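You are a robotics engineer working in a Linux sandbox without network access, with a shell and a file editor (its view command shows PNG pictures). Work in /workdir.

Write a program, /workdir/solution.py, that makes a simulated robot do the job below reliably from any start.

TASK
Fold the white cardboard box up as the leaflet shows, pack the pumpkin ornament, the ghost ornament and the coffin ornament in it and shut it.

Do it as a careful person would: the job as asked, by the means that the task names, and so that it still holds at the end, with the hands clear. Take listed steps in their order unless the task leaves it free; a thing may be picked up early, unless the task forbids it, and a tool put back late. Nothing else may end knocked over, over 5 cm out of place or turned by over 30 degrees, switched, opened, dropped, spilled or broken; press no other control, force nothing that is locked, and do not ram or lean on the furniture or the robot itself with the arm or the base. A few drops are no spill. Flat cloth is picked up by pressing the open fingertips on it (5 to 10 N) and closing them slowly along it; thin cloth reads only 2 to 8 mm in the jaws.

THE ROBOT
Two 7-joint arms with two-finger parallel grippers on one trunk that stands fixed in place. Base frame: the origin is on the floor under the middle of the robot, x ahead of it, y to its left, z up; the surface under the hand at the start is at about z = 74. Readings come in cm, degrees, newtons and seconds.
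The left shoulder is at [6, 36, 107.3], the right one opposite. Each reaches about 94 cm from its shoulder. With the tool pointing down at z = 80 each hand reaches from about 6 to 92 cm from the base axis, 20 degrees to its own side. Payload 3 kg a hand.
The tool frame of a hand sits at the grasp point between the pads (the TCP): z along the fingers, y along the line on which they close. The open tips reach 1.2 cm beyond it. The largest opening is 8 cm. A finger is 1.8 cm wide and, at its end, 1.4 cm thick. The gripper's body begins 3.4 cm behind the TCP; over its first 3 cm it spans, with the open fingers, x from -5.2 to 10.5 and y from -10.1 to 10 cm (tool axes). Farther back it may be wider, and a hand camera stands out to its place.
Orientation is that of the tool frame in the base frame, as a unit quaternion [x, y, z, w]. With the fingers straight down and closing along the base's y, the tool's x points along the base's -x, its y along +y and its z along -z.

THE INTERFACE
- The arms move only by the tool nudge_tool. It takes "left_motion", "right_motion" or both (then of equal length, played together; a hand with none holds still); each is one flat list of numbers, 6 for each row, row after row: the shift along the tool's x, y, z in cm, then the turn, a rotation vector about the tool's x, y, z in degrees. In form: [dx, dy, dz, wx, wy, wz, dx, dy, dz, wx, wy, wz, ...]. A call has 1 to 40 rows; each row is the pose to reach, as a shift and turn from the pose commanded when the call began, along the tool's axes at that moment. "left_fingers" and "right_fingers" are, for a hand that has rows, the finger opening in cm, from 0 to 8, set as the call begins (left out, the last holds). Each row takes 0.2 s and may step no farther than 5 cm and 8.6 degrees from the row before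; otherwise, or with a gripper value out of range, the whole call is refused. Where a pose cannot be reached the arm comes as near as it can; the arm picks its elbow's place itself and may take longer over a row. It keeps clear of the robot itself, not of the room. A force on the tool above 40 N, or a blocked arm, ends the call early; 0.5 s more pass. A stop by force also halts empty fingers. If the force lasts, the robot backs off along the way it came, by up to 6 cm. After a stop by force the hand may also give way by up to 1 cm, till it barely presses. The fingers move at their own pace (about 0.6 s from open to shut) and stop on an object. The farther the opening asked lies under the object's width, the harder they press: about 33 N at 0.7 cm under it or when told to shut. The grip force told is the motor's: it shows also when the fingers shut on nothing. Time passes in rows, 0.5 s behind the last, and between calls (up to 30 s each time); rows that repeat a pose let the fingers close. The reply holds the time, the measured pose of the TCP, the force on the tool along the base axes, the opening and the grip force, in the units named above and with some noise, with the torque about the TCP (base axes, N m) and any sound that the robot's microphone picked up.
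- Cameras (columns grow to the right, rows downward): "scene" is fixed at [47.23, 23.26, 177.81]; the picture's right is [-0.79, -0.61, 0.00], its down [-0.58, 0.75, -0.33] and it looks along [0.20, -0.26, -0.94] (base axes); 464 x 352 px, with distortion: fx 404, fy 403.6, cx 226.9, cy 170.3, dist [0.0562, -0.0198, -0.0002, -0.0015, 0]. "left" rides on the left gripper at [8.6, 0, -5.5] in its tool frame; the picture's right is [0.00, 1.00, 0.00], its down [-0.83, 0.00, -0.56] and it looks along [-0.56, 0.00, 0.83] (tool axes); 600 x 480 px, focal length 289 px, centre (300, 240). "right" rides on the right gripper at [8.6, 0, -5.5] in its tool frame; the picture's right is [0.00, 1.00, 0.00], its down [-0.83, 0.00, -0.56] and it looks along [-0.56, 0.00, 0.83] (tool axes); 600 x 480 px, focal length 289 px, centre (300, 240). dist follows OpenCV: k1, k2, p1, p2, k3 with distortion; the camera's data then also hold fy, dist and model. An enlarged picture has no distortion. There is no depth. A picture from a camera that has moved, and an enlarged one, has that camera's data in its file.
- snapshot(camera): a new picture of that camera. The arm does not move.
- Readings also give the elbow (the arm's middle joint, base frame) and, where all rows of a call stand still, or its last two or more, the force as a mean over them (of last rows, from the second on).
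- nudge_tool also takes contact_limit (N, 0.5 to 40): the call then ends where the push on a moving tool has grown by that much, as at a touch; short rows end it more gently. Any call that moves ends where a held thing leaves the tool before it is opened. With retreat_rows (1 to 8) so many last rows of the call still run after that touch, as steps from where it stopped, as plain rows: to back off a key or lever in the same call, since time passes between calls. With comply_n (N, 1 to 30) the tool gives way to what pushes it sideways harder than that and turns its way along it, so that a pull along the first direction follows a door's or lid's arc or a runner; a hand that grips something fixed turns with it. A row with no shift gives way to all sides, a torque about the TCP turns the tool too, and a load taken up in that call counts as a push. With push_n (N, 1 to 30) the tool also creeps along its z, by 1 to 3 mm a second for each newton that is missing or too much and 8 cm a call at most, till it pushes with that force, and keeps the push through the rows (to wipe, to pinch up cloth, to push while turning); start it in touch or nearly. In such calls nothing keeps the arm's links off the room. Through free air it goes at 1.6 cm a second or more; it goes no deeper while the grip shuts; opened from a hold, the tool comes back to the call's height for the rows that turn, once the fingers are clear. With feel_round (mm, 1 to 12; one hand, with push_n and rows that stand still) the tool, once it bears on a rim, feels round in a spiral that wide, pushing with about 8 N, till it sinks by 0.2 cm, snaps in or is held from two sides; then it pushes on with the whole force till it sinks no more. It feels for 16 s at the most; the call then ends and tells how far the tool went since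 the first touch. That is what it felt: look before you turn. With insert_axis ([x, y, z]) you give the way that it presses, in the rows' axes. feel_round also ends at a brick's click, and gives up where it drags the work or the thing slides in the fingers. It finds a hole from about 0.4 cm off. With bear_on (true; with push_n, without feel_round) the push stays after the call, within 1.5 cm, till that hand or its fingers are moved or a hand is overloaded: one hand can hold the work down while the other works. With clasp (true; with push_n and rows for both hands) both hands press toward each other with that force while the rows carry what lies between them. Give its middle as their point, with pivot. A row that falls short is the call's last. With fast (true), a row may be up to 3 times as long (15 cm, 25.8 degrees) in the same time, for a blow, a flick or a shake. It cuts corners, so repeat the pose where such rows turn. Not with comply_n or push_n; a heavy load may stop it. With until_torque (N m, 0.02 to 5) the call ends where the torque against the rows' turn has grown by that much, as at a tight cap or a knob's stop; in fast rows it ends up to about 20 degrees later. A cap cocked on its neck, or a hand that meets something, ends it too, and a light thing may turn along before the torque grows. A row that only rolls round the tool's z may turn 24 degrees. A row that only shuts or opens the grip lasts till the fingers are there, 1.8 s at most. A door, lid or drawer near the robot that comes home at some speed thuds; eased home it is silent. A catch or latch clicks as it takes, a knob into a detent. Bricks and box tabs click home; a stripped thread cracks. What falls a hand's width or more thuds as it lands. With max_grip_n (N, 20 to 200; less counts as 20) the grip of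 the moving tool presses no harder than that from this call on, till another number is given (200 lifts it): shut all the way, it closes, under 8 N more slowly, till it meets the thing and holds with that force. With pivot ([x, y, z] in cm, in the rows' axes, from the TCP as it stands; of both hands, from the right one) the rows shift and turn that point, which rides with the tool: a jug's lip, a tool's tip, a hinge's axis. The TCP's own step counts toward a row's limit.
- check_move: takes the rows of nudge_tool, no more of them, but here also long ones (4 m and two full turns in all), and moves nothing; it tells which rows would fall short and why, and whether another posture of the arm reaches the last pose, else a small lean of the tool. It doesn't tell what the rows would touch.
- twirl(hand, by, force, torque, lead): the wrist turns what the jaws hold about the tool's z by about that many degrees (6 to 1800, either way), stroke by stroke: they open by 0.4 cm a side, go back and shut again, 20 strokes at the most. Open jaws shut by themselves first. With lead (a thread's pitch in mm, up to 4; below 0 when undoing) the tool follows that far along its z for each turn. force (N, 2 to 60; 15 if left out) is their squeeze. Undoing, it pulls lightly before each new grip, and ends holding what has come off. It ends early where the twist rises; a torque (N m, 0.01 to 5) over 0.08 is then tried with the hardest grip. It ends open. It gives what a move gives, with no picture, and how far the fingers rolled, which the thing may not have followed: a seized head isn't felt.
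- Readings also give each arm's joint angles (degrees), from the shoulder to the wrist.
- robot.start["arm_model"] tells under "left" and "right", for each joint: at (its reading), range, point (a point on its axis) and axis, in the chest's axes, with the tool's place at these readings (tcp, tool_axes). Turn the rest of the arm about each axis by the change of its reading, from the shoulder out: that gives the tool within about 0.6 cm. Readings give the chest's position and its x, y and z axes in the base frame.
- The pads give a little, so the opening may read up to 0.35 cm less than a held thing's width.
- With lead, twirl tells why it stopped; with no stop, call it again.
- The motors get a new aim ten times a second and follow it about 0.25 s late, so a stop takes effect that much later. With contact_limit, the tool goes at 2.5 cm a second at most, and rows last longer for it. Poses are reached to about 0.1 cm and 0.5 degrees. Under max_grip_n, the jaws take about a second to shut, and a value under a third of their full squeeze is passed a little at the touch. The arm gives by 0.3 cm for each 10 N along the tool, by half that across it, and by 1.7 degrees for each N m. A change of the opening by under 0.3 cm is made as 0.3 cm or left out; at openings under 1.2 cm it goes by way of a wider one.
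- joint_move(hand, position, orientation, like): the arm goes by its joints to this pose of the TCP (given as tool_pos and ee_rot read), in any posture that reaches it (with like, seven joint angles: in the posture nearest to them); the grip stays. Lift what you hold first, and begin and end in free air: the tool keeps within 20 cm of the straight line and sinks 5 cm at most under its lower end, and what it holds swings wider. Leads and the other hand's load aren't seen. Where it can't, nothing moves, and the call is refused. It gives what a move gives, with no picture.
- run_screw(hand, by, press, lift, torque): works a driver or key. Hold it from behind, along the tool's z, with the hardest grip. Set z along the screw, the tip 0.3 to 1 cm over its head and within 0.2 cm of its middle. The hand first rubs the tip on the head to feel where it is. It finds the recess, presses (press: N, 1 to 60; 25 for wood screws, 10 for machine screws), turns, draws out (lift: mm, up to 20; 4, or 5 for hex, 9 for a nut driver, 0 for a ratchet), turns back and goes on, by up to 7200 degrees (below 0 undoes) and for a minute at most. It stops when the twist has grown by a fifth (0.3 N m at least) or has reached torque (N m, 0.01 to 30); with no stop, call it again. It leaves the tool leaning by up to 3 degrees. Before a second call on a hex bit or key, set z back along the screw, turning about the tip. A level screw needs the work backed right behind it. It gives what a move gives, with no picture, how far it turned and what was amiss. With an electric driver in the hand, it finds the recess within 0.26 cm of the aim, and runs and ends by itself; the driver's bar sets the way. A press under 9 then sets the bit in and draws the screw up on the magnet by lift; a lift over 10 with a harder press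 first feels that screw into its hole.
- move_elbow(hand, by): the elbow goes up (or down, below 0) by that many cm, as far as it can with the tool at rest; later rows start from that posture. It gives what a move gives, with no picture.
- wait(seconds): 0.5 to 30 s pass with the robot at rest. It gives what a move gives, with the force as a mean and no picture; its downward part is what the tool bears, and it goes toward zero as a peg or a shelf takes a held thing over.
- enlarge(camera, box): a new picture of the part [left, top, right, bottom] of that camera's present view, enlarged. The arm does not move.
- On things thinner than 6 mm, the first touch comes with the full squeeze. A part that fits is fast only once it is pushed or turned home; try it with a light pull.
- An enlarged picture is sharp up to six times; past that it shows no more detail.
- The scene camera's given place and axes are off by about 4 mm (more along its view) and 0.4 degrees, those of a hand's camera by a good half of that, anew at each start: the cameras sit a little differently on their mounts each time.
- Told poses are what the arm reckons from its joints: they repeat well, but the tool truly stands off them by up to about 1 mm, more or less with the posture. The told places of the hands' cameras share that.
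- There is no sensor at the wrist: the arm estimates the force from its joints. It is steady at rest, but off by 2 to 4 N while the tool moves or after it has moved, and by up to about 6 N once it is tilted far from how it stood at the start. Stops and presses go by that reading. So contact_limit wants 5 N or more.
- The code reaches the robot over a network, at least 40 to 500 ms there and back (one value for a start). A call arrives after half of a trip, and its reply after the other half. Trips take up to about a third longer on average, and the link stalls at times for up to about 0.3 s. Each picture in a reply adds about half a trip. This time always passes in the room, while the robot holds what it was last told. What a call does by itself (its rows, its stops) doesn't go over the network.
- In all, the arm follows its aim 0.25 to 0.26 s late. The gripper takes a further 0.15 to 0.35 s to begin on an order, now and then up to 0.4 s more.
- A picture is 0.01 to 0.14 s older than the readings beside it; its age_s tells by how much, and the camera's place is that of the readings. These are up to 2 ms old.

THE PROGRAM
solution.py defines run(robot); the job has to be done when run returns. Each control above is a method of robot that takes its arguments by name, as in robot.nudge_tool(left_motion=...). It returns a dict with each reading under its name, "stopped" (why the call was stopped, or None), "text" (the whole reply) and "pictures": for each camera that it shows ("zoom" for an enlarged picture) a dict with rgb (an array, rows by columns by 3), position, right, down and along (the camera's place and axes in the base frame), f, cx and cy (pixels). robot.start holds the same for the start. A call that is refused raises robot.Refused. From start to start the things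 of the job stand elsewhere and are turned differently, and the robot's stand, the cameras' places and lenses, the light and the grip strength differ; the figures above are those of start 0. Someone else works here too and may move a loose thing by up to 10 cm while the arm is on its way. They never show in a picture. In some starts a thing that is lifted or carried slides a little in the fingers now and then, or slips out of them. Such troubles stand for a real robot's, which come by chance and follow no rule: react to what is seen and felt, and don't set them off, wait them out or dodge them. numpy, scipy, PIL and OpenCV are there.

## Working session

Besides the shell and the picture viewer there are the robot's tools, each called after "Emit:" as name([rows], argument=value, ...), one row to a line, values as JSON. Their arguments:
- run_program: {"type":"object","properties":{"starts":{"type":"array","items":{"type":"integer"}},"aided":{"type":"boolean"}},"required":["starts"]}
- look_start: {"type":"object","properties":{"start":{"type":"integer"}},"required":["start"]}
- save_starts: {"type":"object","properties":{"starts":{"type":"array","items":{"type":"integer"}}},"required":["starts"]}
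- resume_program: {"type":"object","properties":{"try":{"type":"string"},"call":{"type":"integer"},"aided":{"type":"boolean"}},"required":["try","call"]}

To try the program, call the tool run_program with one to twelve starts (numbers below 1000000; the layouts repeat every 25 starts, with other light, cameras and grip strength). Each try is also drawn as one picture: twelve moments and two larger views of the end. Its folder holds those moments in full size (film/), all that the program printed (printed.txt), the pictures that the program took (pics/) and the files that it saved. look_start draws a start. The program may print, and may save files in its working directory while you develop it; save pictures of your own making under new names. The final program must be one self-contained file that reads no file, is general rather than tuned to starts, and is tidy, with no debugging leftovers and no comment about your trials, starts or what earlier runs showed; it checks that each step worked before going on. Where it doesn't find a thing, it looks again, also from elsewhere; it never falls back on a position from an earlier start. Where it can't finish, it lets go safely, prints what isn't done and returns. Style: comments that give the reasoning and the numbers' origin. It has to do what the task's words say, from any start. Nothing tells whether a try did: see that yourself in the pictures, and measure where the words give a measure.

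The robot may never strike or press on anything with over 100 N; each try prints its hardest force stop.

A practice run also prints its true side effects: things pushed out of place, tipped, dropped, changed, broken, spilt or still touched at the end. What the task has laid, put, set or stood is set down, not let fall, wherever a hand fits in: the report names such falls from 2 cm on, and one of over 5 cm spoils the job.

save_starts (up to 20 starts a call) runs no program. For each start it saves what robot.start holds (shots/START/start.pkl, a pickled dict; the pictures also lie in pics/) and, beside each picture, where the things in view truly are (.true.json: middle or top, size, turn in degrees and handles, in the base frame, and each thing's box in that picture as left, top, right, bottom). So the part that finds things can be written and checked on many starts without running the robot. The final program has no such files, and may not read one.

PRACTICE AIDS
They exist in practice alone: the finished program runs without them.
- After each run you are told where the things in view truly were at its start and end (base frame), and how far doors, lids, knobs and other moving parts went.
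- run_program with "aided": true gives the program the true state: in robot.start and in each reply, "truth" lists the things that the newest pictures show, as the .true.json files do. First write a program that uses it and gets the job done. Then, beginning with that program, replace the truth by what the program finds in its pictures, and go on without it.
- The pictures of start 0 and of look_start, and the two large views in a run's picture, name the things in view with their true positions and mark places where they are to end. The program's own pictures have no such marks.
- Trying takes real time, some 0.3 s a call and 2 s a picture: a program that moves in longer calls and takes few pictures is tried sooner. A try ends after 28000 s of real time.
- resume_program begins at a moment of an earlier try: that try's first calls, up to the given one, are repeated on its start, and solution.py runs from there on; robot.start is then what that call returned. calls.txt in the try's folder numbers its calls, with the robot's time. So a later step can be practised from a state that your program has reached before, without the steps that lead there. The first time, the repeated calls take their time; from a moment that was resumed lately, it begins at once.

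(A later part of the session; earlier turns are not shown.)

```bash
cd /workdir; ls runs/*; ls runs/003_start0/pics; cat runs/003_start0/printed.txt; python3 -c "
import json,pickle
names=set()
for s in range(25):
    T={}
    for cam in ['scene','left','right']:
        d=json.load(open(f'shots/{s}/pics/000_{cam}.true.json'))
        for t in d['things']: T[t['name']]=t
    st=pickle.load(open(f'shots/{s}/start.pkl','rb'))
    b=T['white cardboard box']
    g=lambda n:(T[n]['centre'],T[n].get('yaw')) if n in T else None
    if s>=13: print(s,b['centre'],b['size'],b['yaw'],'| board',g('ornament board'),[g(n+' ornament') for n in ('pumpkin','ghost','coffin')],g('white cardboard box lid'))
    names|=set(T)
print(names)
"
python3 -c "
from PIL import Image
ims=[Image.open(f'shots/{i}/pics/000_scene.png').convert('RGB') for i in range(12,25)]
W,H=464,352
o=Image.new('RGB',(W*4,H*4))
for i,m in enumerate(ims): o.paste(m.resize((W,H)),((i%4)*W,(i//4)*H))
o.save('v/a.png')
"
```

```text
calls.txt
film
film.png
pics
printed.txt
solution.py
000_left.json
000_left.png
000_right.json
000_right.png
000_scene.json
000_scene.png
001_zoom.json
001_zoom.png
002_zoom.json
002_zoom.png
003_zoom.json
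003_zoom.png
004_zoom.json
004_zoom.png
005_zoom.json
005_zoom.png
006_zoom.json
006_zoom.png
1.71 times; it has an f, cx and cy of its own
13 [71.7, 7.2, 74.1] [15.3, 16.3, 0.3] 1.0 | board ([69.2, -18.1, 74.4], -83.0) [([60.6, -19.1, 75.8], -83.0), ([69.2, -18.1, 75.8], -83.0), ([77.9, -17.0, 75.8], -83.0)] ([71.5, 28.0, 74.1], None)
14 [65.5, 20.1, 74.1] [15.3, 16.3, 0.3] 170.0 | board ([72.4, -20.0, 74.4], -84.0) [([63.8, -20.9, 75.8], -84.0), ([72.4, -20.0, 75.8], -84.0), ([81.1, -19.1, 75.8], -84.0)] ([61.8, -0.3, 74.1], None)
15 [65.0, 12.5, 74.1] [15.3, 16.3, 0.3] 157.0 | board None [([60.4, -24.2, 75.8], -86.0), ([69.0, -23.6, 75.8], -86.0), ([77.8, -23.0, 75.8], -86.0)] ([56.7, -6.5, 74.1], None)
16 [68.6, 11.3, 74.1] [15.3, 16.3, 0.3] 147.0 | board ([72.8, -23.3, 74.4], 97.0) [([81.3, -22.3, 75.8], 97.0), ([72.8, -23.3, 75.8], 97.0), ([64.0, -24.3, 75.8], 97.0)] None
17 [64.8, 13.8, 74.1] [15.3, 16.3, 0.3] -149.0 | board ([70.1, -30.7, 74.4], 77.0) [([78.5, -32.6, 75.8], 77.0), ([70.1, -30.7, 75.8], 77.0), ([61.6, -28.8, 75.8], 77.0)] None
18 [62.2, 15.0, 74.1] [15.3, 16.3, 0.3] 180.0 | board ([67.2, -27.6, 74.4], -82.0) [([58.7, -28.8, 75.8], -82.0), ([67.2, -27.6, 75.8], -82.0), ([75.9, -26.5, 75.8], -82.0)] ([62.2, -5.7, 74.1], None)
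19 [69.5, 10.4, 74.1] [15.3, 16.3, 0.3] 146.0 | board ([63.7, -27.6, 74.4], -79.0) [([55.3, -29.2, 75.8], -79.0), ([63.7, -27.6, 75.8], -79.0), ([72.3, -25.9, 75.8], -79.0)] ([58.1, -6.8, 74.1], None)
20 [68.1, 6.0, 74.1] [15.3, 16.3, 0.3] 43.0 | board ([70.0, -20.9, 74.4], 91.0) [([78.6, -20.7, 75.8], 91.0), ([70.0, -20.9, 75.8], 91.0), ([61.2, -21.0, 75.8], 91.0)] ([53.9, 21.1, 74.1], None)
21 [62.7, 15.2, 74.1] [15.3, 16.3, 0.3] 159.0 | board ([66.5, -24.9, 74.4], -72.0) [([58.3, -27.6, 75.8], -72.0), ([66.5, -24.9, 75.8], -72.0), ([74.9, -22.2, 75.8], -72.0)] ([55.3, -4.2, 74.1], None)
22 [71.0, 11.6, 74.1] [15.3, 16.3, 0.3] 18.0 | board ([72.0, -21.2, 74.4], -68.0) [([64.0, -24.3, 75.8], -68.0), ([72.0, -21.2, 75.8], -68.0), ([80.2, -17.9, 75.8], -68.0)] ([64.4, 31.3, 74.1], None)
23 [70.9, 19.7, 74.1] [15.3, 16.3, 0.3] -174.0 | board ([67.9, -20.4, 74.4], -104.0) [([59.5, -18.3, 75.8], -104.0), ([67.9, -20.4, 75.8], -104.0), ([76.4, -22.5, 75.8], -104.0)] None
24 [65.1, 20.4, 74.1] [15.3, 16.3, 0.3] 164.0 | board ([66.8, -25.0, 74.4], -91.0) [([58.2, -24.9, 75.8], -91.0), ([66.8, -25.0, 75.8], -91.0), ([75.6, -25.1, 75.8], -91.0)] ([59.2, 0.5, 74.1], None)
{'white cardboard box', 'coffin ornament', 'white cardboard box back wall', 'white cardboard box right side', 'white cardboard box right back ear', 'plywood bat', 'white cardboard box left side', 'pumpkin lid', 'white cardboard box right lid wing', 'white cardboard box front wall', 'ghost ornament', 'white cardboard box left front ear', 'hopper tube', 'hopper parts board', 'white cardboard box lid flap', 'pumpkin ornament', 'white cardboard box inner wall', 'ornament board', 'white cardboard box left back ear', 'white cardboard box wall top', 'white cardboard box right front ear', 'white cardboard box left lid wing',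 'white cardboard box lid', 'white cardboard box inside'}
```

View /workdir/v/a.png

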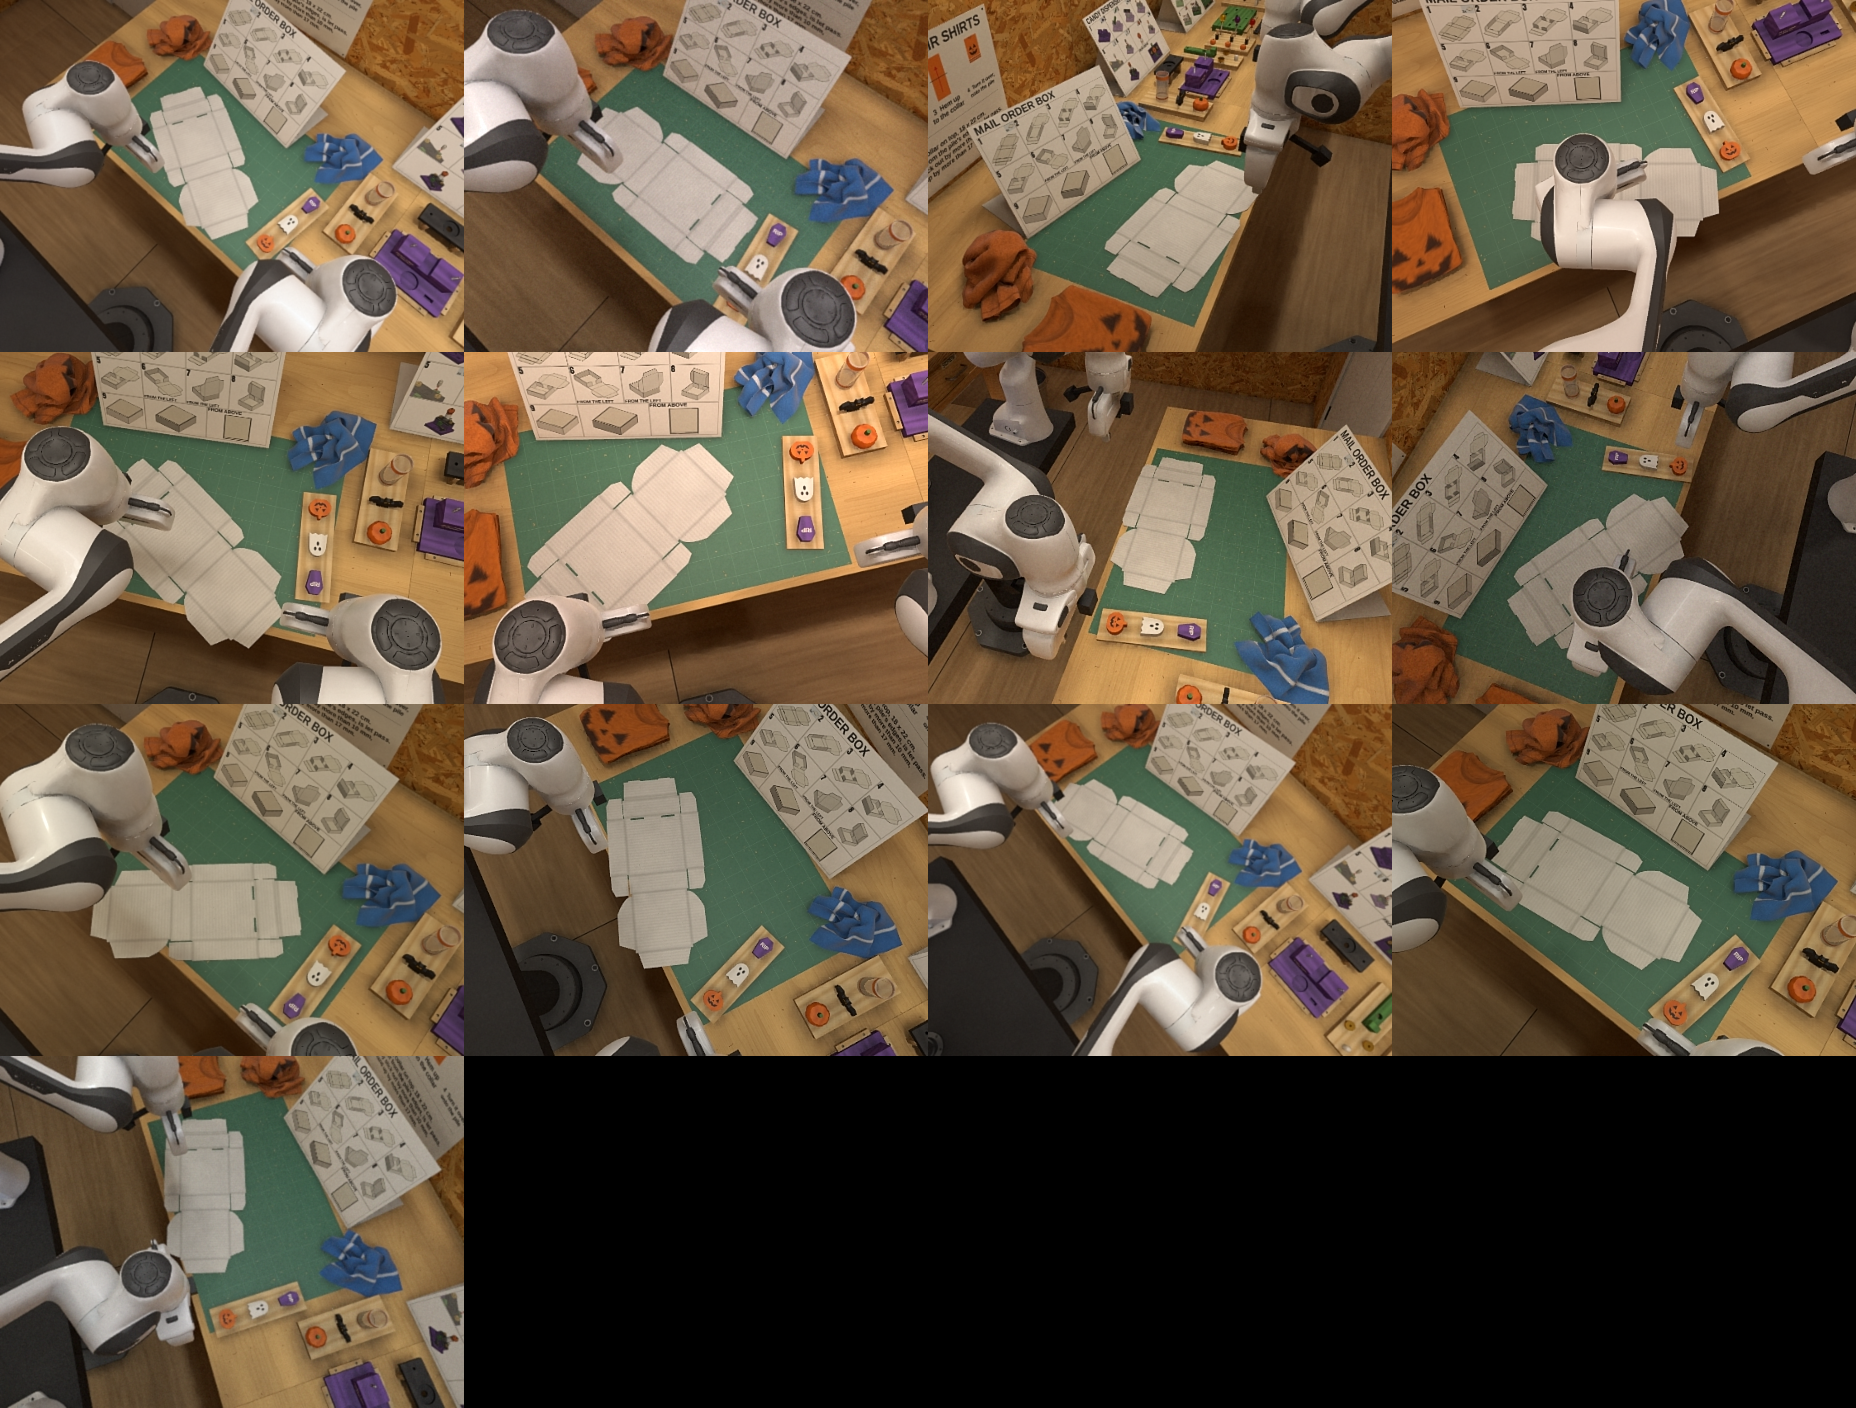

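View /workdir/runs/003_start0/pics/001_zoom.png

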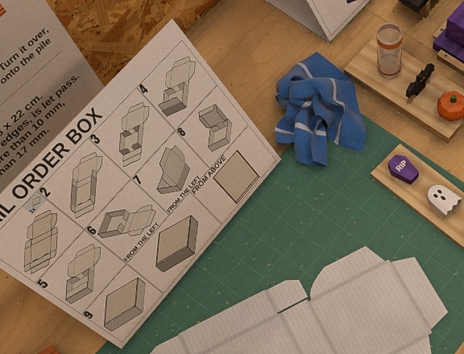

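View /workdir/runs/003_start0/pics/006_zoom.png

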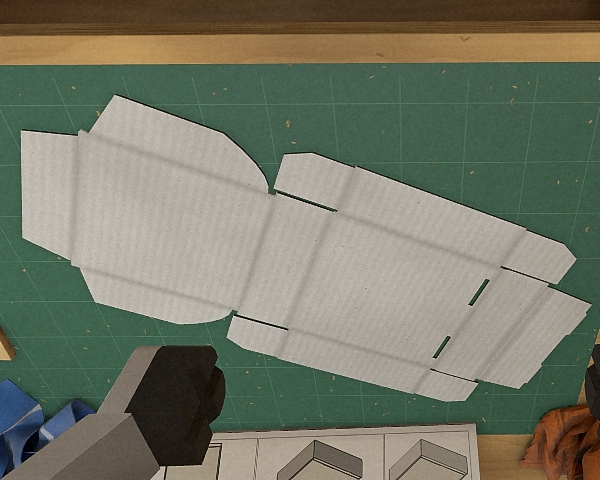

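```bash
cd /workdir; cat > solution.py <<'E'
import numpy as np
from scipy.spatial.transform import Rotation as Ro
def run(robot):
    r=robot.start
    p=np.array(r['left_tool_pos']); R=Ro.from_quat(r['left_ee_rot']).as_matrix()
    R2=Ro.from_euler('y',-38,degrees=True).as_matrix()@R
    p2=np.array([72,20,101.])
    rv=Ro.from_matrix(R.T@R2).as_rotvec(degrees=True); d=R.T@(p2-p)
    rows=[]
    for i in range(1,11): rows+=list(d*i/10)+list(rv*i/10)
    r=robot.nudge_tool(left_motion=rows)
    print(r['text'], r['pictures'].keys())
    r=robot.snapshot(camera='left')
    print(r['text'])
    for y in (60,160,260):
      for x in (110,230,350):
        r=robot.enlarge(camera='left',box=[x,y,x+150,y+120])
E
```

```text
(no output)
```

Emit:
run_program(starts=[0])

```text
start 0: the program ran to its end; ended at 4 s after 11 calls; force stops 0; side effects: none; picture: runs/004_start0/film.png
truly, at the start (base frame, cm): white cardboard box middle [75.0, 21.7, 74.1], turned 157.0 degrees; pumpkin ornament middle [61.0, -20.6, 75.8], turned -94.0 degrees; white cardboard box inside top [74.9, 21.5, 74.3], turned 157.0 degrees; ghost ornament middle [69.5, -21.1, 75.8], turned -94.0 degrees; coffin ornament middle [78.3, -21.7, 75.8], turned -94.0 degrees; white cardboard box right back ear middle [61.5, 16.0, 74.1], turned to 0.0 degrees (shut 90.0, open 0.0); white cardboard box right side middle [65.7, 25.7, 74.1], turned to -0.0 degrees (shut 90.0, open 0.0); white cardboard box right lid wing middle [58.3, 6.0, 74.1], turned to 0.0 degrees (shut 90.0, open 0.0); white cardboard box lid flap middle [63.0, -6.2, 74.1], turned to 0.0 degrees (shut 90.0, open 0.0); ornament board middle [69.5, -21.1, 74.4], turned -94.0 degrees; white cardboard box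 right front ear middle [70.0, 35.6, 74.1], turned to -0.0 degrees (shut 90.0, open 0.0); white cardboard box back wall middle [70.8, 11.9, 74.1], turned to -0.0 degrees (shut 90.0, open 0.0); white cardboard box lid middle [66.8, 2.7, 74.1], turned to 0.0 degrees (shut 90.0, open 0.0); white cardboard box front wall middle [79.2, 31.4, 74.1], turned to -0.0 degrees (shut 90.0, open 0.0); pumpkin lid middle [78.6, -36.5, 77.7], turned -90.0 degrees; white cardboard box wall top middle [80.3, 34.0, 74.1], turned to -0.0 degrees (shut 90.0, open 0.0)
truly, at the end (base frame, cm): white cardboard box middle [75.0, 21.7, 74.1], turned 157.0 degrees; pumpkin ornament middle [61.0, -20.6, 75.8], turned -94.0 degrees; white cardboard box inside top [74.9, 21.5, 74.3], turned 157.0 degrees; ghost ornament middle [69.5, -21.1, 75.8], turned -94.0 degrees; coffin ornament middle [78.3, -21.7, 75.8], turned -94.0 degrees; white cardboard box back wall middle [70.8, 11.9, 74.1], turned to -0.0 degrees (shut 90.0, open 0.0); white cardboard box right side middle [65.7, 25.7, 74.1], turned to -0.0 degrees (shut 90.0, open 0.0); white cardboard box right back ear middle [61.5, 16.0, 74.1], turned to 0.0 degrees (shut 90.0, open 0.0); white cardboard box left side middle [84.3, 17.7, 74.1], turned to -0.0 degrees (shut 90.0, open 0.0); white cardboard box front wall middle [79.2, 31.4, 74.1], turned to -0.0 degrees (shut 90.0, open 0.0); white cardboard box left back ear middle [80.1, 8.0, 74.1], turned to 0.0 degrees (shut 90.0, open 0.0); white cardboard box right front ear middle [70.0, 35.6, 74.1], turned to -0.0 degrees (shut 90.0, open 0.0); white cardboard box wall top middle [80.3, 34.0, 74.1], turned to -0.0 degrees (shut 90.0, open 0.0); white cardboard box lid middle [66.8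, 2.7, 74.1], turned to 0.0 degrees (shut 90.0, open 0.0); white cardboard box left front ear middle [88.5, 27.6, 74.1], turned to -0.0 degrees (shut 90.0, open 0.0); white cardboard box inner wall middle [81.4, 36.5, 74.1], turned to 0.0 degrees (shut 90.0, open 0.0)
truly, parts that move: white cardboard box right back ear turns from 90 (shut) to 0 (open) degrees: 0 at the start, 0 to 0 on the way, 0 at the end; white cardboard box right side turns from 90 (shut) to 0 (open) degrees: -0 at the start, -0 to -0 on the way, -0 at the end; white cardboard box right lid wing turns from 90 (shut) to 0 (open) degrees: 0 at the start, 0 to 0 on the way, 0 at the end; white cardboard box lid flap turns from 90 (shut) to 0 (open) degrees: 0 at the start, 0 to 0 on the way, 0 at the end; white cardboard box right front ear turns from 90 (shut) to 0 (open) degrees: -0 at the start, -0 to -0 on the way, -0 at the end; white cardboard box back wall turns from 90 (shut) to 0 (open) degrees: -0 at the start, -0 to -0 on the way, -0 at the end; white cardboard box lid turns from 90 (shut) to 0 (open) degrees: 0 at the start, 0 to 0 on the way, 0 at the end; white cardboard box front wall turns from 90 (shut) to 0 (open) degrees: -0 at the start, -0 to -0 on the way, -0 at the end
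t: 2.6
left_tool_pos: [72.02, 19.95, 101.03]
left_ee_rot: [0.0, 0.946, 0.001, 0.324]
left_force: [1.2, 0.3, 1.2]
left_torque: [-0.13, 0.2, -0.14]
left_grip_width: 8.0
left_grasp_force: 0.0
left_joint angles: [12.2, 16.3, -1.4, 118.9, -40.8, 9.9, 49.3]
left_elbow: [22.4, 32.59, 135.29]
right_tool_pos: [52.1, -19.09, 106.87]
right_ee_rot: [0.0, 1.0, 0.0, 0.0]
right_force: [0.2, 0.0, 0.2]
right_torque: [0.06, -0.07, -0.02]
right_grip_width: 8.0
right_grasp_force: 0.1
right_joint angles: [14.3, -9.4, 5.6, 129.7, 1.1, 59.7, 19.3]
right_elbow: [8.69, -34.48, 139.79]
left joints allow a turn about the tool's z of: [270.0, -150.0]
chest position: [-0.03, 0.0, 107.31]
chest axes: [[1.0, 0.0, 0.0002], [0.0, 1.0, 0.0], [-0.0002, 0.0, 1.0]] dict_keys([])
taken
```

```bash
cd /workdir; ls runs/004_start0/pics; cat > mont.py <<'E'
import sys
from PIL import Image
def mont(files,cols,out='v/a.png',scale=1.0,rot=0):
    ims=[Image.open(f).convert('RGB').rotate(rot,expand=True) for f in files]
    W=int(max(i.size[0] for i in ims)*scale);H=int(max(i.size[1] for i in ims)*scale)
    rows=(len(ims)+cols-1)//cols
    o=Image.new('RGB',(W*cols,H*rows))
    for i,m in enumerate(ims):
        o.paste(m.resize((int(m.size[0]*scale),int(m.size[1]*scale)),Image.LANCZOS),((i%cols)*W,(i//cols)*H))
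    o.save(out)
if __name__=='__main__':
    mont(sys.argv[3:],int(sys.argv[1]),scale=float(sys.argv[2]))
E
python3 -c "
from mont import *
import glob
f=sorted(glob.glob('runs/004_start0/pics/*zoom.png'))[::-1]
mont(f,3,rot=180)
"
```

```text
000_left.json
000_left.png
000_right.json
000_right.png
000_scene.json
000_scene.png
002_left.json
002_left.png
003_zoom.json
003_zoom.png
004_zoom.json
004_zoom.png
005_zoom.json
005_zoom.png
006_zoom.json
006_zoom.png
007_zoom.json
007_zoom.png
008_zoom.json
008_zoom.png
009_zoom.json
009_zoom.png
010_zoom.json
010_zoom.png
011_zoom.json
011_zoom.png
```

View /workdir/v/a.png

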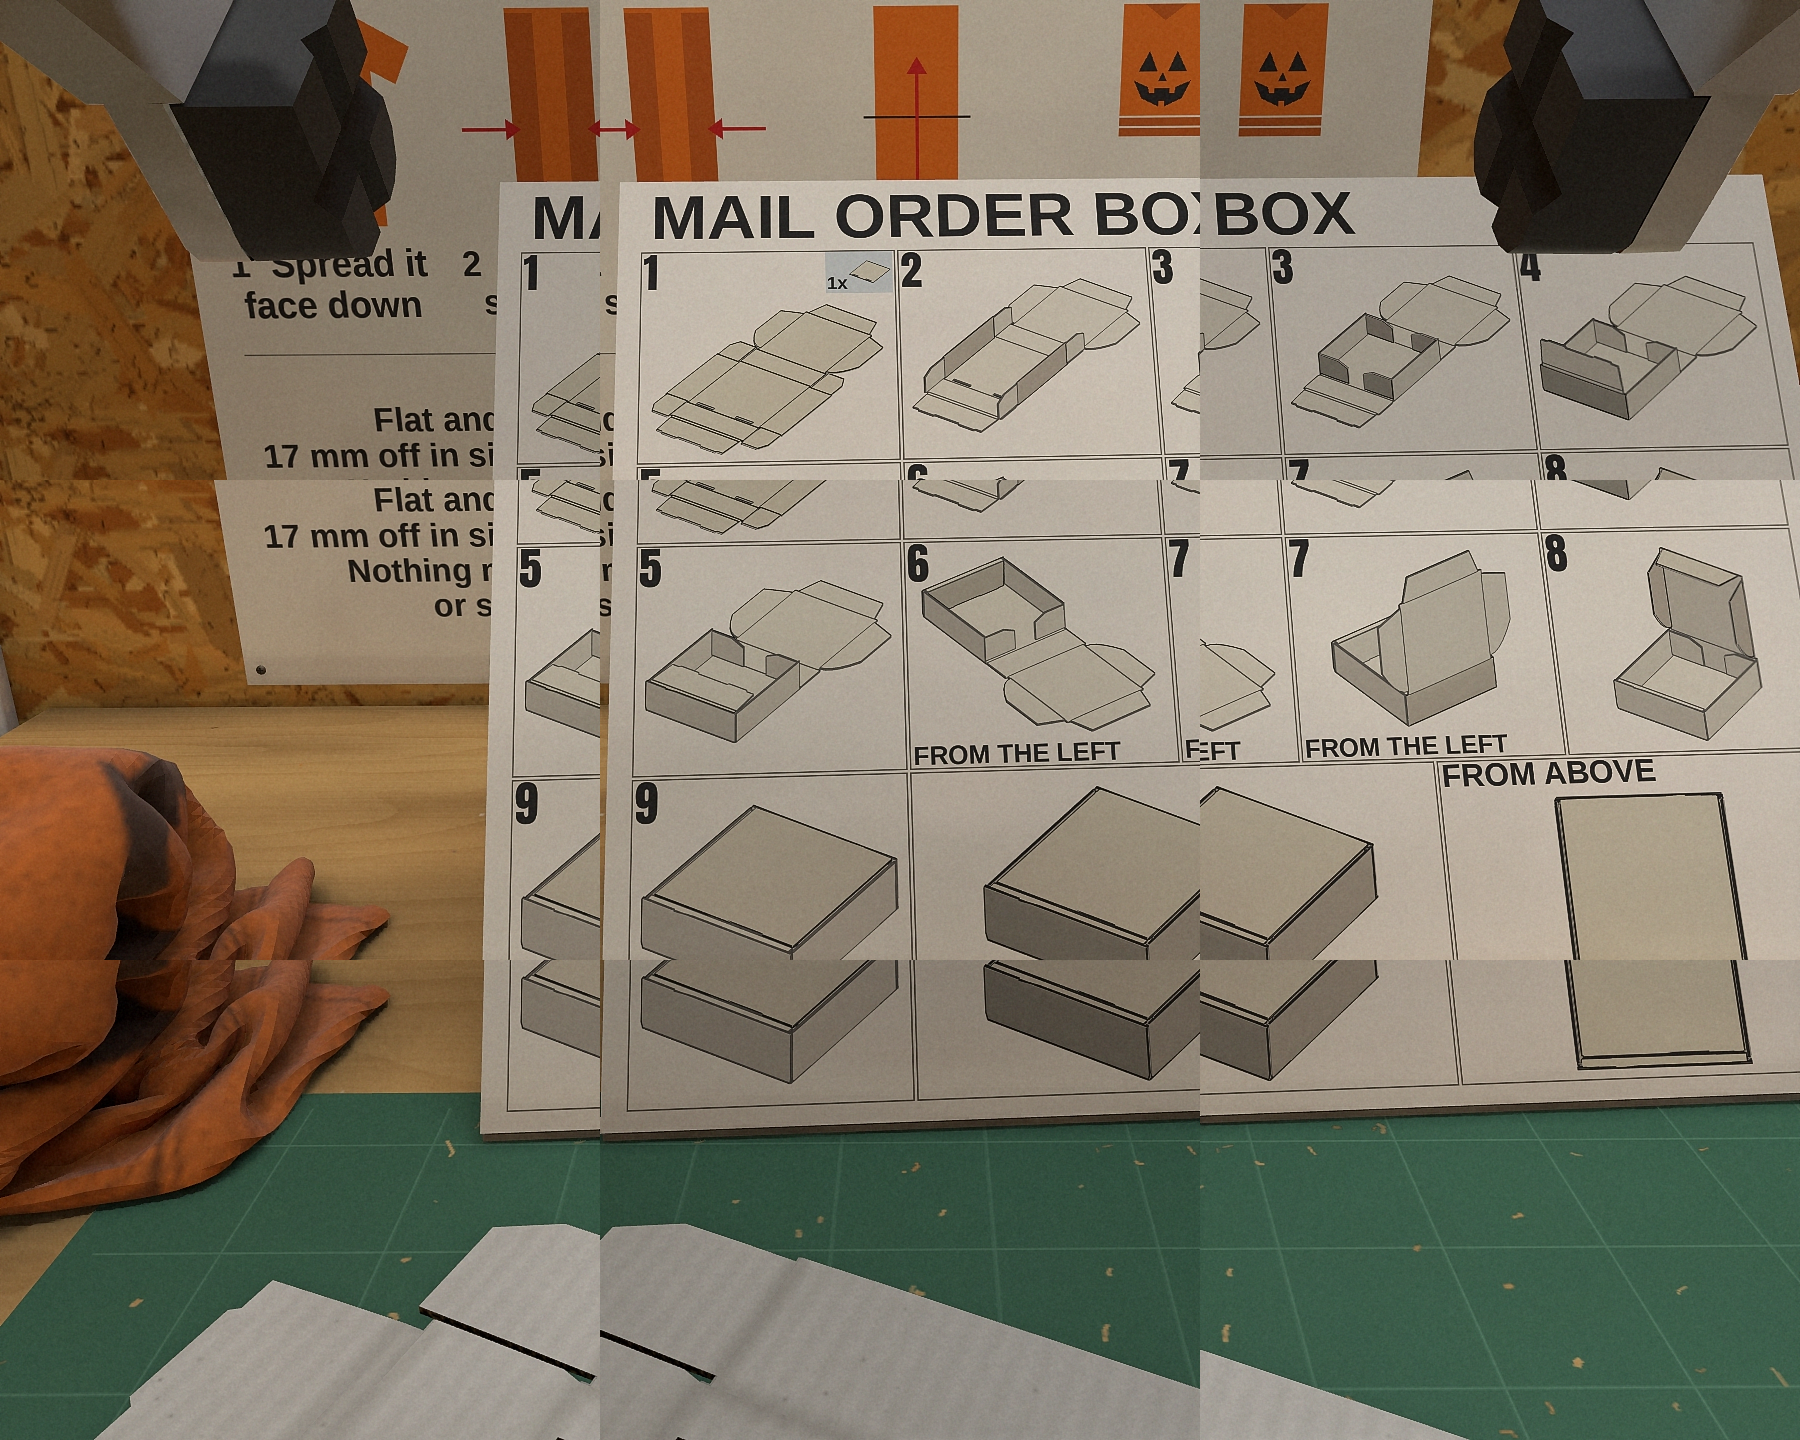

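```bash
cd /workdir
cat > lib0.py <<'E'
import numpy as np, json, pickle, time
from scipy.spatial.transform import Rotation as Ro
np.set_printoptions(precision=2,suppress=True,linewidth=160)
def unit(v):
    v=np.asarray(v,float); return v/np.linalg.norm(v)
def rot(axis,deg): return Ro.from_rotvec(unit(axis)*deg,degrees=True).as_matrix()
def frame(z,x):
    z=unit(z); x=np.asarray(x,float); x=unit(x-z*(x@z)); return np.column_stack([x,np.cross(z,x),z])
DOWN=frame([0,0,-1],[-1,0,0])
HANDS=('left','right')
class Rig:
    def __init__(s,robot):
        s.robot=robot; s.r=robot.start; s.cmd={}; s.n=0
        for h in HANDS: s.cmd[h]=s.pose(h)
    def pose(s,h): return np.array(s.r[h+'_tool_pos'],float),Ro.from_quat(s.r[h+'_ee_rot']).as_matrix()
    def force(s,h): return np.array(s.r[h+'_force'])
    def dense(s,start,way,step,turn):
        out=[];p0,R0=start
        for p,R in way:
            p=np.asarray(p,float); rv=Ro.from_matrix(R0.T@R).as_rotvec(degrees=True)
            n=max(1,int(np.ceil(max(np.linalg.norm(p-p0)/step,np.linalg.norm(rv)/turn)-1e-6)))
            for i in range(1,n+1): out.append((p0+(p-p0)*i/n,R0@Ro.from_rotvec(rv*i/n,degrees=True).as_matrix()))
            p0,R0=p,R
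        return out
    def go(s,left=None,right=None,step=3.5,turn=8,lf=None,rf=None,hold=0,**kw):
        ways={h:w for h,w in zip(HANDS,(left,right)) if w is not None}
        fing={'left':lf,'right':rf}
        for h in HANDS:
            if fing[h] is not None and h not in ways: ways[h]=[s.cmd[h]]
        rows={h:s.dense(s.cmd[h],w,step,turn) for h,w in ways.items()}
        n=max(map(len,rows.values()))+hold
        for h in rows: rows[h]+=[rows[h][-1]]*(n-len(rows[h]))
        for a in range(0,n,40):
            args=dict(kw)
            for h in rows:
                p0,R0=s.cmd[h]; flat=[]
                for p,R in rows[h][a:a+40]:
                    flat+=list(R0.T@(p-p0))+list(Ro.from_matrix(R0.T@R).as_rotvec(degrees=True))
                args[h+'_motion']=[round(float(v),4) for v in flat]
                if fing[h] is not None and a==0: args[h+'_fingers']=fing[h]
            s.r=s.robot.nudge_tool(**args); s.n+=1
            if s.r['stopped']:
                print('STOP',s.r['stopped'])
                for h in rows: s.cmd[h]=s.pose(h)
                return False
            for h in rows: s.cmd[h]=rows[h][a:a+40][-1]
        return True
    def one(s,h,way,f=None,**kw):
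        return s.go(**{h:way,h[0]+'f':f},**kw)
    def snap(s,cam):
        s.n+=1; r=s.robot.snapshot(camera=cam); s.truth=r.get('truth'); return r['pictures'][cam]
    def zoom(s,cam,box):
        s.n+=1; r=s.robot.enlarge(camera=cam,box=[int(v) for v in box]); s.truth=r.get('truth'); return r['pictures']['zoom']
    def show(s,tag=''):
        t=f'[{s.n}] {tag} t={s.r["t"]}'
        for h in HANDS:
            p,R=s.pose(h); c,C=s.cmd[h]
            t+=f' | {h[0]} p{p} e{p-c} {np.degrees(Ro.from_matrix(R.T@C).magnitude()):.1f}d F{s.force(h)} w{s.r[h+"_grip_width"]}'
        print(t)
def project(pic,P):
    d=np.asarray(P,float)-pic['position']; z=d@pic['along']; x=d@pic['right']/z; y=d@pic['down']/z
    if 'dist' in pic and pic['dist'] is not None:
        k1,k2,p1,p2,k3=pic['dist']; r2=x*x+y*y; g=1+k1*r2+k2*r2**2+k3*r2**3
        x,y=x*g+2*p1*x*y+p2*(r2+2*x*x),y*g+p1*(r2+2*y*y)+2*p2*x*y
    return np.stack([pic['cx']+pic['f']*x,pic['cy']+pic.get('fy',pic['f'])*y],-1)
def loadpic(f):
    from PIL import Image
    d=json.load(open(f[:-4]+'.json'))
    for k in ('position','right','down','along'): d[k]=np.array(d[k])
    d['rgb']=np.array(Image.open(f).convert('RGB')); return d
E
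cat > e1.py <<'E'
def run(robot):
    g=Rig(robot)
    # top view of the blank
    R=frame([0,0,-1],[-1,0,0]); R=R@rot([0,1,0],34)
    print(R@np.array([-.56,0,.83]))
    c=np.array([72,15,108.])
    g.one('left',[(c-R@np.array([8.6,0,-5.5]),R)]); g.show()
    p=g.snap('left'); print(g.truth)
    for b in ([80,100,320,292],[240,140,480,332]): g.zoom('left',b)
    # view the right hand
    RL=frame([0,-1,0],[0,0,1])@rot([0,1,0],34)
    g.one('left',[(np.array([55,35,100.])-RL@np.array([8.6,0,-5.5]),RL)]); g.show()
    P=np.array([55,-12,92.]); poses=[]
    for yaw,f in ((0,8),(90,8),(-90,0),(0,0)):
        g.one('right',[(P,rot([0,0,1],yaw)@DOWN)],f=f); g.show()
        p=g.snap('left'); u=project(p,P+[0,0,3])
        g.zoom('left',[u[0]-75,u[1]-60,u[0]+75,u[1]+60])
        u=project(p,P+[0,0,-1])
        g.zoom('left',[u[0]-40,u[1]-32,u[0]+40,u[1]+32])
        poses.append(g.pose('right'))
    pickle.dump(poses,open('poses.pkl','wb'))
E
cat lib0.py e1.py > solution.py
```

```text
(no output)
```

Emit:
run_program(starts=[0], aided=true)

```text
start 0: the program ran to its end; ended at 22 s after 21 calls; force stops 0; side effects: none; picture: runs/005_start0/film.png
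truly, at the start (base frame, cm): white cardboard box middle [75.0, 21.7, 74.1], turned 157.0 degrees; pumpkin ornament middle [61.0, -20.6, 75.8], turned -94.0 degrees; white cardboard box inside top [74.9, 21.5, 74.3], turned 157.0 degrees; ghost ornament middle [69.5, -21.1, 75.8], turned -94.0 degrees; coffin ornament middle [78.3, -21.7, 75.8], turned -94.0 degrees; white cardboard box right back ear middle [61.5, 16.0, 74.1], turned to 0.0 degrees (shut 90.0, open 0.0); white cardboard box right side middle [65.7, 25.7, 74.1], turned to -0.0 degrees (shut 90.0, open 0.0); white cardboard box right lid wing middle [58.3, 6.0, 74.1], turned to 0.0 degrees (shut 90.0, open 0.0); white cardboard box lid flap middle [63.0, -6.2, 74.1], turned to 0.0 degrees (shut 90.0, open 0.0); ornament board middle [69.5, -21.1, 74.4], turned -94.0 degrees; white cardboard box right front ear middle [70.0, 35.6, 74.1], turned to -0.0 degrees (shut 90.0, open 0.0); white cardboard box back wall middle [70.8, 11.9, 74.1], turned to -0.0 degrees (shut 90.0, open 0.0); white cardboard box lid middle [66.8, 2.7, 74.1], turned to 0.0 degrees (shut 90.0, open 0.0); white cardboard box front wall middle [79.2, 31.4, 74.1], turned to -0.0 degrees (shut 90.0, open 0.0); pumpkin lid middle [78.6, -36.5, 77.7], turned -90.0 degrees; white cardboard box wall top middle [80.3, 34.0, 74.1], turned to -0.0 degrees (shut 90.0, open 0.0)
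truly, at the end (base frame, cm): white cardboard box middle [75.0, 21.7, 74.1], turned 157.0 degrees; pumpkin ornament middle [61.0, -20.6, 75.8], turned -94.0 degrees; white cardboard box inside top [74.9, 21.5, 74.3], turned 157.0 degrees; ghost ornament middle [69.5, -21.1, 75.8], turned -94.0 degrees; coffin ornament middle [78.3, -21.7, 75.8], turned -94.0 degrees; white cardboard box lid flap middle [63.0, -6.2, 74.1], turned to 0.0 degrees (shut 90.0, open 0.0); ornament board middle [69.5, -21.1, 74.4], turned -94.0 degrees; white cardboard box right side middle [65.7, 25.7, 74.1], turned to -0.0 degrees (shut 90.0, open 0.0); white cardboard box right back ear middle [61.5, 16.0, 74.1], turned to 0.0 degrees (shut 90.0, open 0.0); white cardboard box right lid wing middle [58.3, 6.0, 74.1], turned to 0.0 degrees (shut 90.0, open 0.0); white cardboard box lid middle [66.8, 2.7, 74.1], turned to 0.0 degrees (shut 90.0, open 0.0); white cardboard box left lid wing middle [75.0, -1.2, 74.1], turned to 0.0 degrees (shut 90.0, open 0.0); white cardboard box right front ear middle [70.0, 35.6, 74.1], turned to -0.0 degrees (shut 90.0, open 0.0); white cardboard box back wall middle [70.8, 11.9, 74.1], turned to -0.0 degrees (shut 90.0, open 0.0); white cardboard box front wall middle [79.2, 31.4, 74.1], turned to -0.0 degrees (shut 90.0, open 0.0); white cardboard box wall top middle [80.3, 34.0, 74.1], turned to -0.0 degrees (shut 90.0, open 0.0)
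truly, parts that move: white cardboard box right back ear turns from 90 (shut) to 0 (open) degrees: 0 at the start, 0 to 0 on the way, 0 at the end; white cardboard box right side turns from 90 (shut) to 0 (open) degrees: -0 at the start, -0 to -0 on the way, -0 at the end; white cardboard box right lid wing turns from 90 (shut) to 0 (open) degrees: 0 at the start, 0 to 0 on the way, 0 at the end; white cardboard box lid flap turns from 90 (shut) to 0 (open) degrees: 0 at the start, 0 to 0 on the way, 0 at the end; white cardboard box right front ear turns from 90 (shut) to 0 (open) degrees: -0 at the start, -0 to -0 on the way, -0 at the end; white cardboard box back wall turns from 90 (shut) to 0 (open) degrees: -0 at the start, -0 to -0 on the way, -0 at the end; white cardboard box lid turns from 90 (shut) to 0 (open) degrees: 0 at the start, 0 to 0 on the way, 0 at the end; white cardboard box front wall turns from 90 (shut) to 0 (open) degrees: -0 at the start, -0 to -0 on the way, -0 at the end
 [68.0, 24.7, 74.1], 'now': -0.0, 'shut_open': [90.0, 0.0]}, {'name': 'white cardboard box left back ear', 'centre': [80.1, 8.0, 74.1], 'handles': [[78.3, 6.4, 74.1]], 'moves': 'turns', 'axis': [-0.92, 0.4, 0.0], 'pivot': [81.2, 10.5, 74.1], 'now': 0.0, 'shut_open': [90.0, 0.0]}, {'name': 'white cardboard box left side', 'centre': [84.3, 17.7, 74.1], 'moves': 'turns', 'axis': [-0.4, -0.92, 0.0], 'pivot': [82.0, 18.7, 74.1], 'now': -0.0, 'shut_open': [90.0, 0.0]}, {'name': 'white cardboard box lid', 'centre': [66.8, 2.7, 74.1], 'moves': 'turns', 'axis': [-0.92, 0.4, 0.0], 'pivot': [69.8, 9.7, 74.1], 'now': 0.0, 'shut_open': [90.0, 0.0]}, {'name': 'white cardboard box front wall', 'centre': [79.2, 31.4, 74.1], 'moves': 'turns', 'axis': [0.92, -0.4, 0.0], 'pivot': [78.2, 29.2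, 74.1], 'now': -0.0, 'shut_open': [90.0, 0.0]}, {'name': 'white cardboard box right lid wing', 'centre': [58.3, 6.0, 74.1], 'handles': [[56.6, 5.5, 74.1]], 'moves': 'turns', 'axis': [0.4, 0.92, 0.0], 'pivot': [60.2, 5.5, 74.1], 'now': 0.0, 'shut_open': [90.0, 0.0]}, {'name': 'white cardboard box left lid wing', 'centre': [75.0, -1.2, 74.1], 'handles': [[75.9, -2.8, 74.1]], 'moves': 'turns', 'axis': [-0.4, -0.92, 0.0], 'pivot': [73.4, -0.2, 74.1], 'now': 0.0, 'shut_open': [90.0, 0.0]}, {'name': 'white cardboard box right front ear', 'centre': [70.0, 35.6, 74.1], 'handles': [[71.3, 37.5, 74.1]], 'moves': 'turns', 'axis': [0.92, -0.4, 0.0], 'pivot': [68.8, 32.9, 74.1], 'now': -0.0, 'shut_open': [90.0, 0.0]}, {'name': 'white cardboard box wall top', 'centre': [80.3, 34.0, 74.1], 'moves': 'turns', 'axis': [0.92, -0.4, 0.0], 'pivot': [80.2, 33.7, 74.1], 'now': -0.0, 'shut_open': [90.0, 0.0]}]
[5]  t=6.6 | l p[51.06 27.01 94.67] e[-3.94  1.38 -1.28] 5.3d F[-0.3 -0.9 -1.2] w8.0 | r p[ 52.13 -19.09 106.85] e[ 0.01  0.   -0.01] 0.0d F[ 1.1 -1.2  0. ] w8.0
[6]  t=8.2 | l p[51.09 26.99 94.72] e[-3.91  1.36 -1.23] 5.3d F[-1.   1.   0.9] w8.0 | r p[ 55.   -11.93  91.97] e[ 0.    0.07 -0.03] 0.2d F[ 0.3 -0.1  1.3] w8.0
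[10]  t=11.9 | l p[51.1  26.98 94.71] e[-3.9   1.35 -1.24] 5.3d F[-1.   0.9  0.7] w8.0 | r p[ 55.03 -12.02  91.98] e[ 0.03 -0.02 -0.02] 0.2d F[ 1.2 -0.3  0. ] w8.0
[14]  t=17.6 | l p[51.1  26.99 94.71] e[-3.9   1.36 -1.24] 5.3d F[-0.9  0.9  0.8] w8.0 | r p[ 54.98 -11.98  92.01] e[-0.02  0.02  0.01] 0.3d F[ 0.1  0.7 -0.1] w0.0
[18]  t=21.1 | l p[51.1  26.99 94.71] e[-3.9   1.36 -1.24] 5.3d F[-1.   0.7  0.7] w8.0 | r p[ 54.97 -11.96  92.03] e[-0.03  0.04  0.03] 0.4d F[-0.3  0.2 -0.4] w0.0
```

```bash
cd /workdir; ls runs/005_start0 runs/005_start0/pics | tr '\n' ' '; cat > ortho.py <<'E'
from lib0 import *
import cv2
def ortho(pic,O,ex,ey,xr,yr,ppc,grid=1):
    xs=np.arange(xr[0],xr[1],1/ppc); ys=np.arange(yr[1],yr[0],-1/ppc)
    X,Y=np.meshgrid(xs,ys); P=np.asarray(O)+X[...,None]*np.asarray(ex)+Y[...,None]*np.asarray(ey)
    u=project(pic,P).astype(np.float32)-0.5
    im=cv2.remap(pic['rgb'],u[...,0],u[...,1],cv2.INTER_CUBIC)
    if grid:
        ov=im.copy()
        for x in np.arange(np.ceil(xr[0]),xr[1],grid):
            c=int(round((x-xr[0])*ppc)); cv2.line(ov,(c,0),(c,im.shape[0]),(255,0,0) if round(x)%5==0 else (0,120,255),1)
        for y in np.arange(np.ceil(yr[0]),yr[1],grid):
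            c=int(round((yr[1]-y)*ppc)); cv2.line(ov,(0,c),(im.shape[1],c),(255,0,0) if round(y)%5==0 else (0,120,255),1)
        im=cv2.addWeighted(im,.7,ov,.3,0)
        for x in np.arange(np.ceil(xr[0]),xr[1],grid):
            if ppc>35 or round(x)%5==0: cv2.putText(im,str(int(x)),(int((x-xr[0])*ppc)+2,12),0,.4,(255,255,0),1)
        for y in np.arange(np.ceil(yr[0]),yr[1],grid):
            if ppc>35 or round(y)%5==0: cv2.putText(im,str(int(y)),(2,int((yr[1]-y)*ppc)-2),0,.4,(255,255,0),1)
    return im
def save(im,f='v/a.png'): cv2.imwrite(f,im[...,::-1])
E
python3 -c "
from ortho import *
import glob
f=sorted(glob.glob('runs/005_start0/pics/*zoom.png'))
a=np.radians(156.7); ex=np.array([np.cos(a),np.sin(a),0]); ey=np.array([-np.sin(a),np.cos(a),0])
ims=[ortho(loadpic(x),[75,21.7,74.28],ey,-ex,(-21,35),(-15,15),30) for x in f[:2]]
save(np.maximum(ims[0],ims[1]))
from mont import *
mont(f[2:],4,'v/b.png',scale=.75)
"
```

```text
runs/005_start0: calls.txt film film.png pics poses.pkl printed.txt solution.py  runs/005_start0/pics: 000_left.json 000_left.png 000_right.json 000_right.png 000_scene.json 000_scene.png 002_left.json 002_left.png 003_zoom.json 003_zoom.png 004_zoom.json 004_zoom.png 008_left.json 008_left.png 009_zoom.json 009_zoom.png 010_zoom.json 010_zoom.png 013_left.json 013_left.png 014_zoom.json 014_zoom.png 015_zoom.json 015_zoom.png 018_left.json 018_left.png 019_zoom.json 019_zoom.png 020_zoom.json 020_zoom.png 022_left.json 022_left.png 023_zoom.json 023_zoom.png 024_zoom.json 024_zoom.png 
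```

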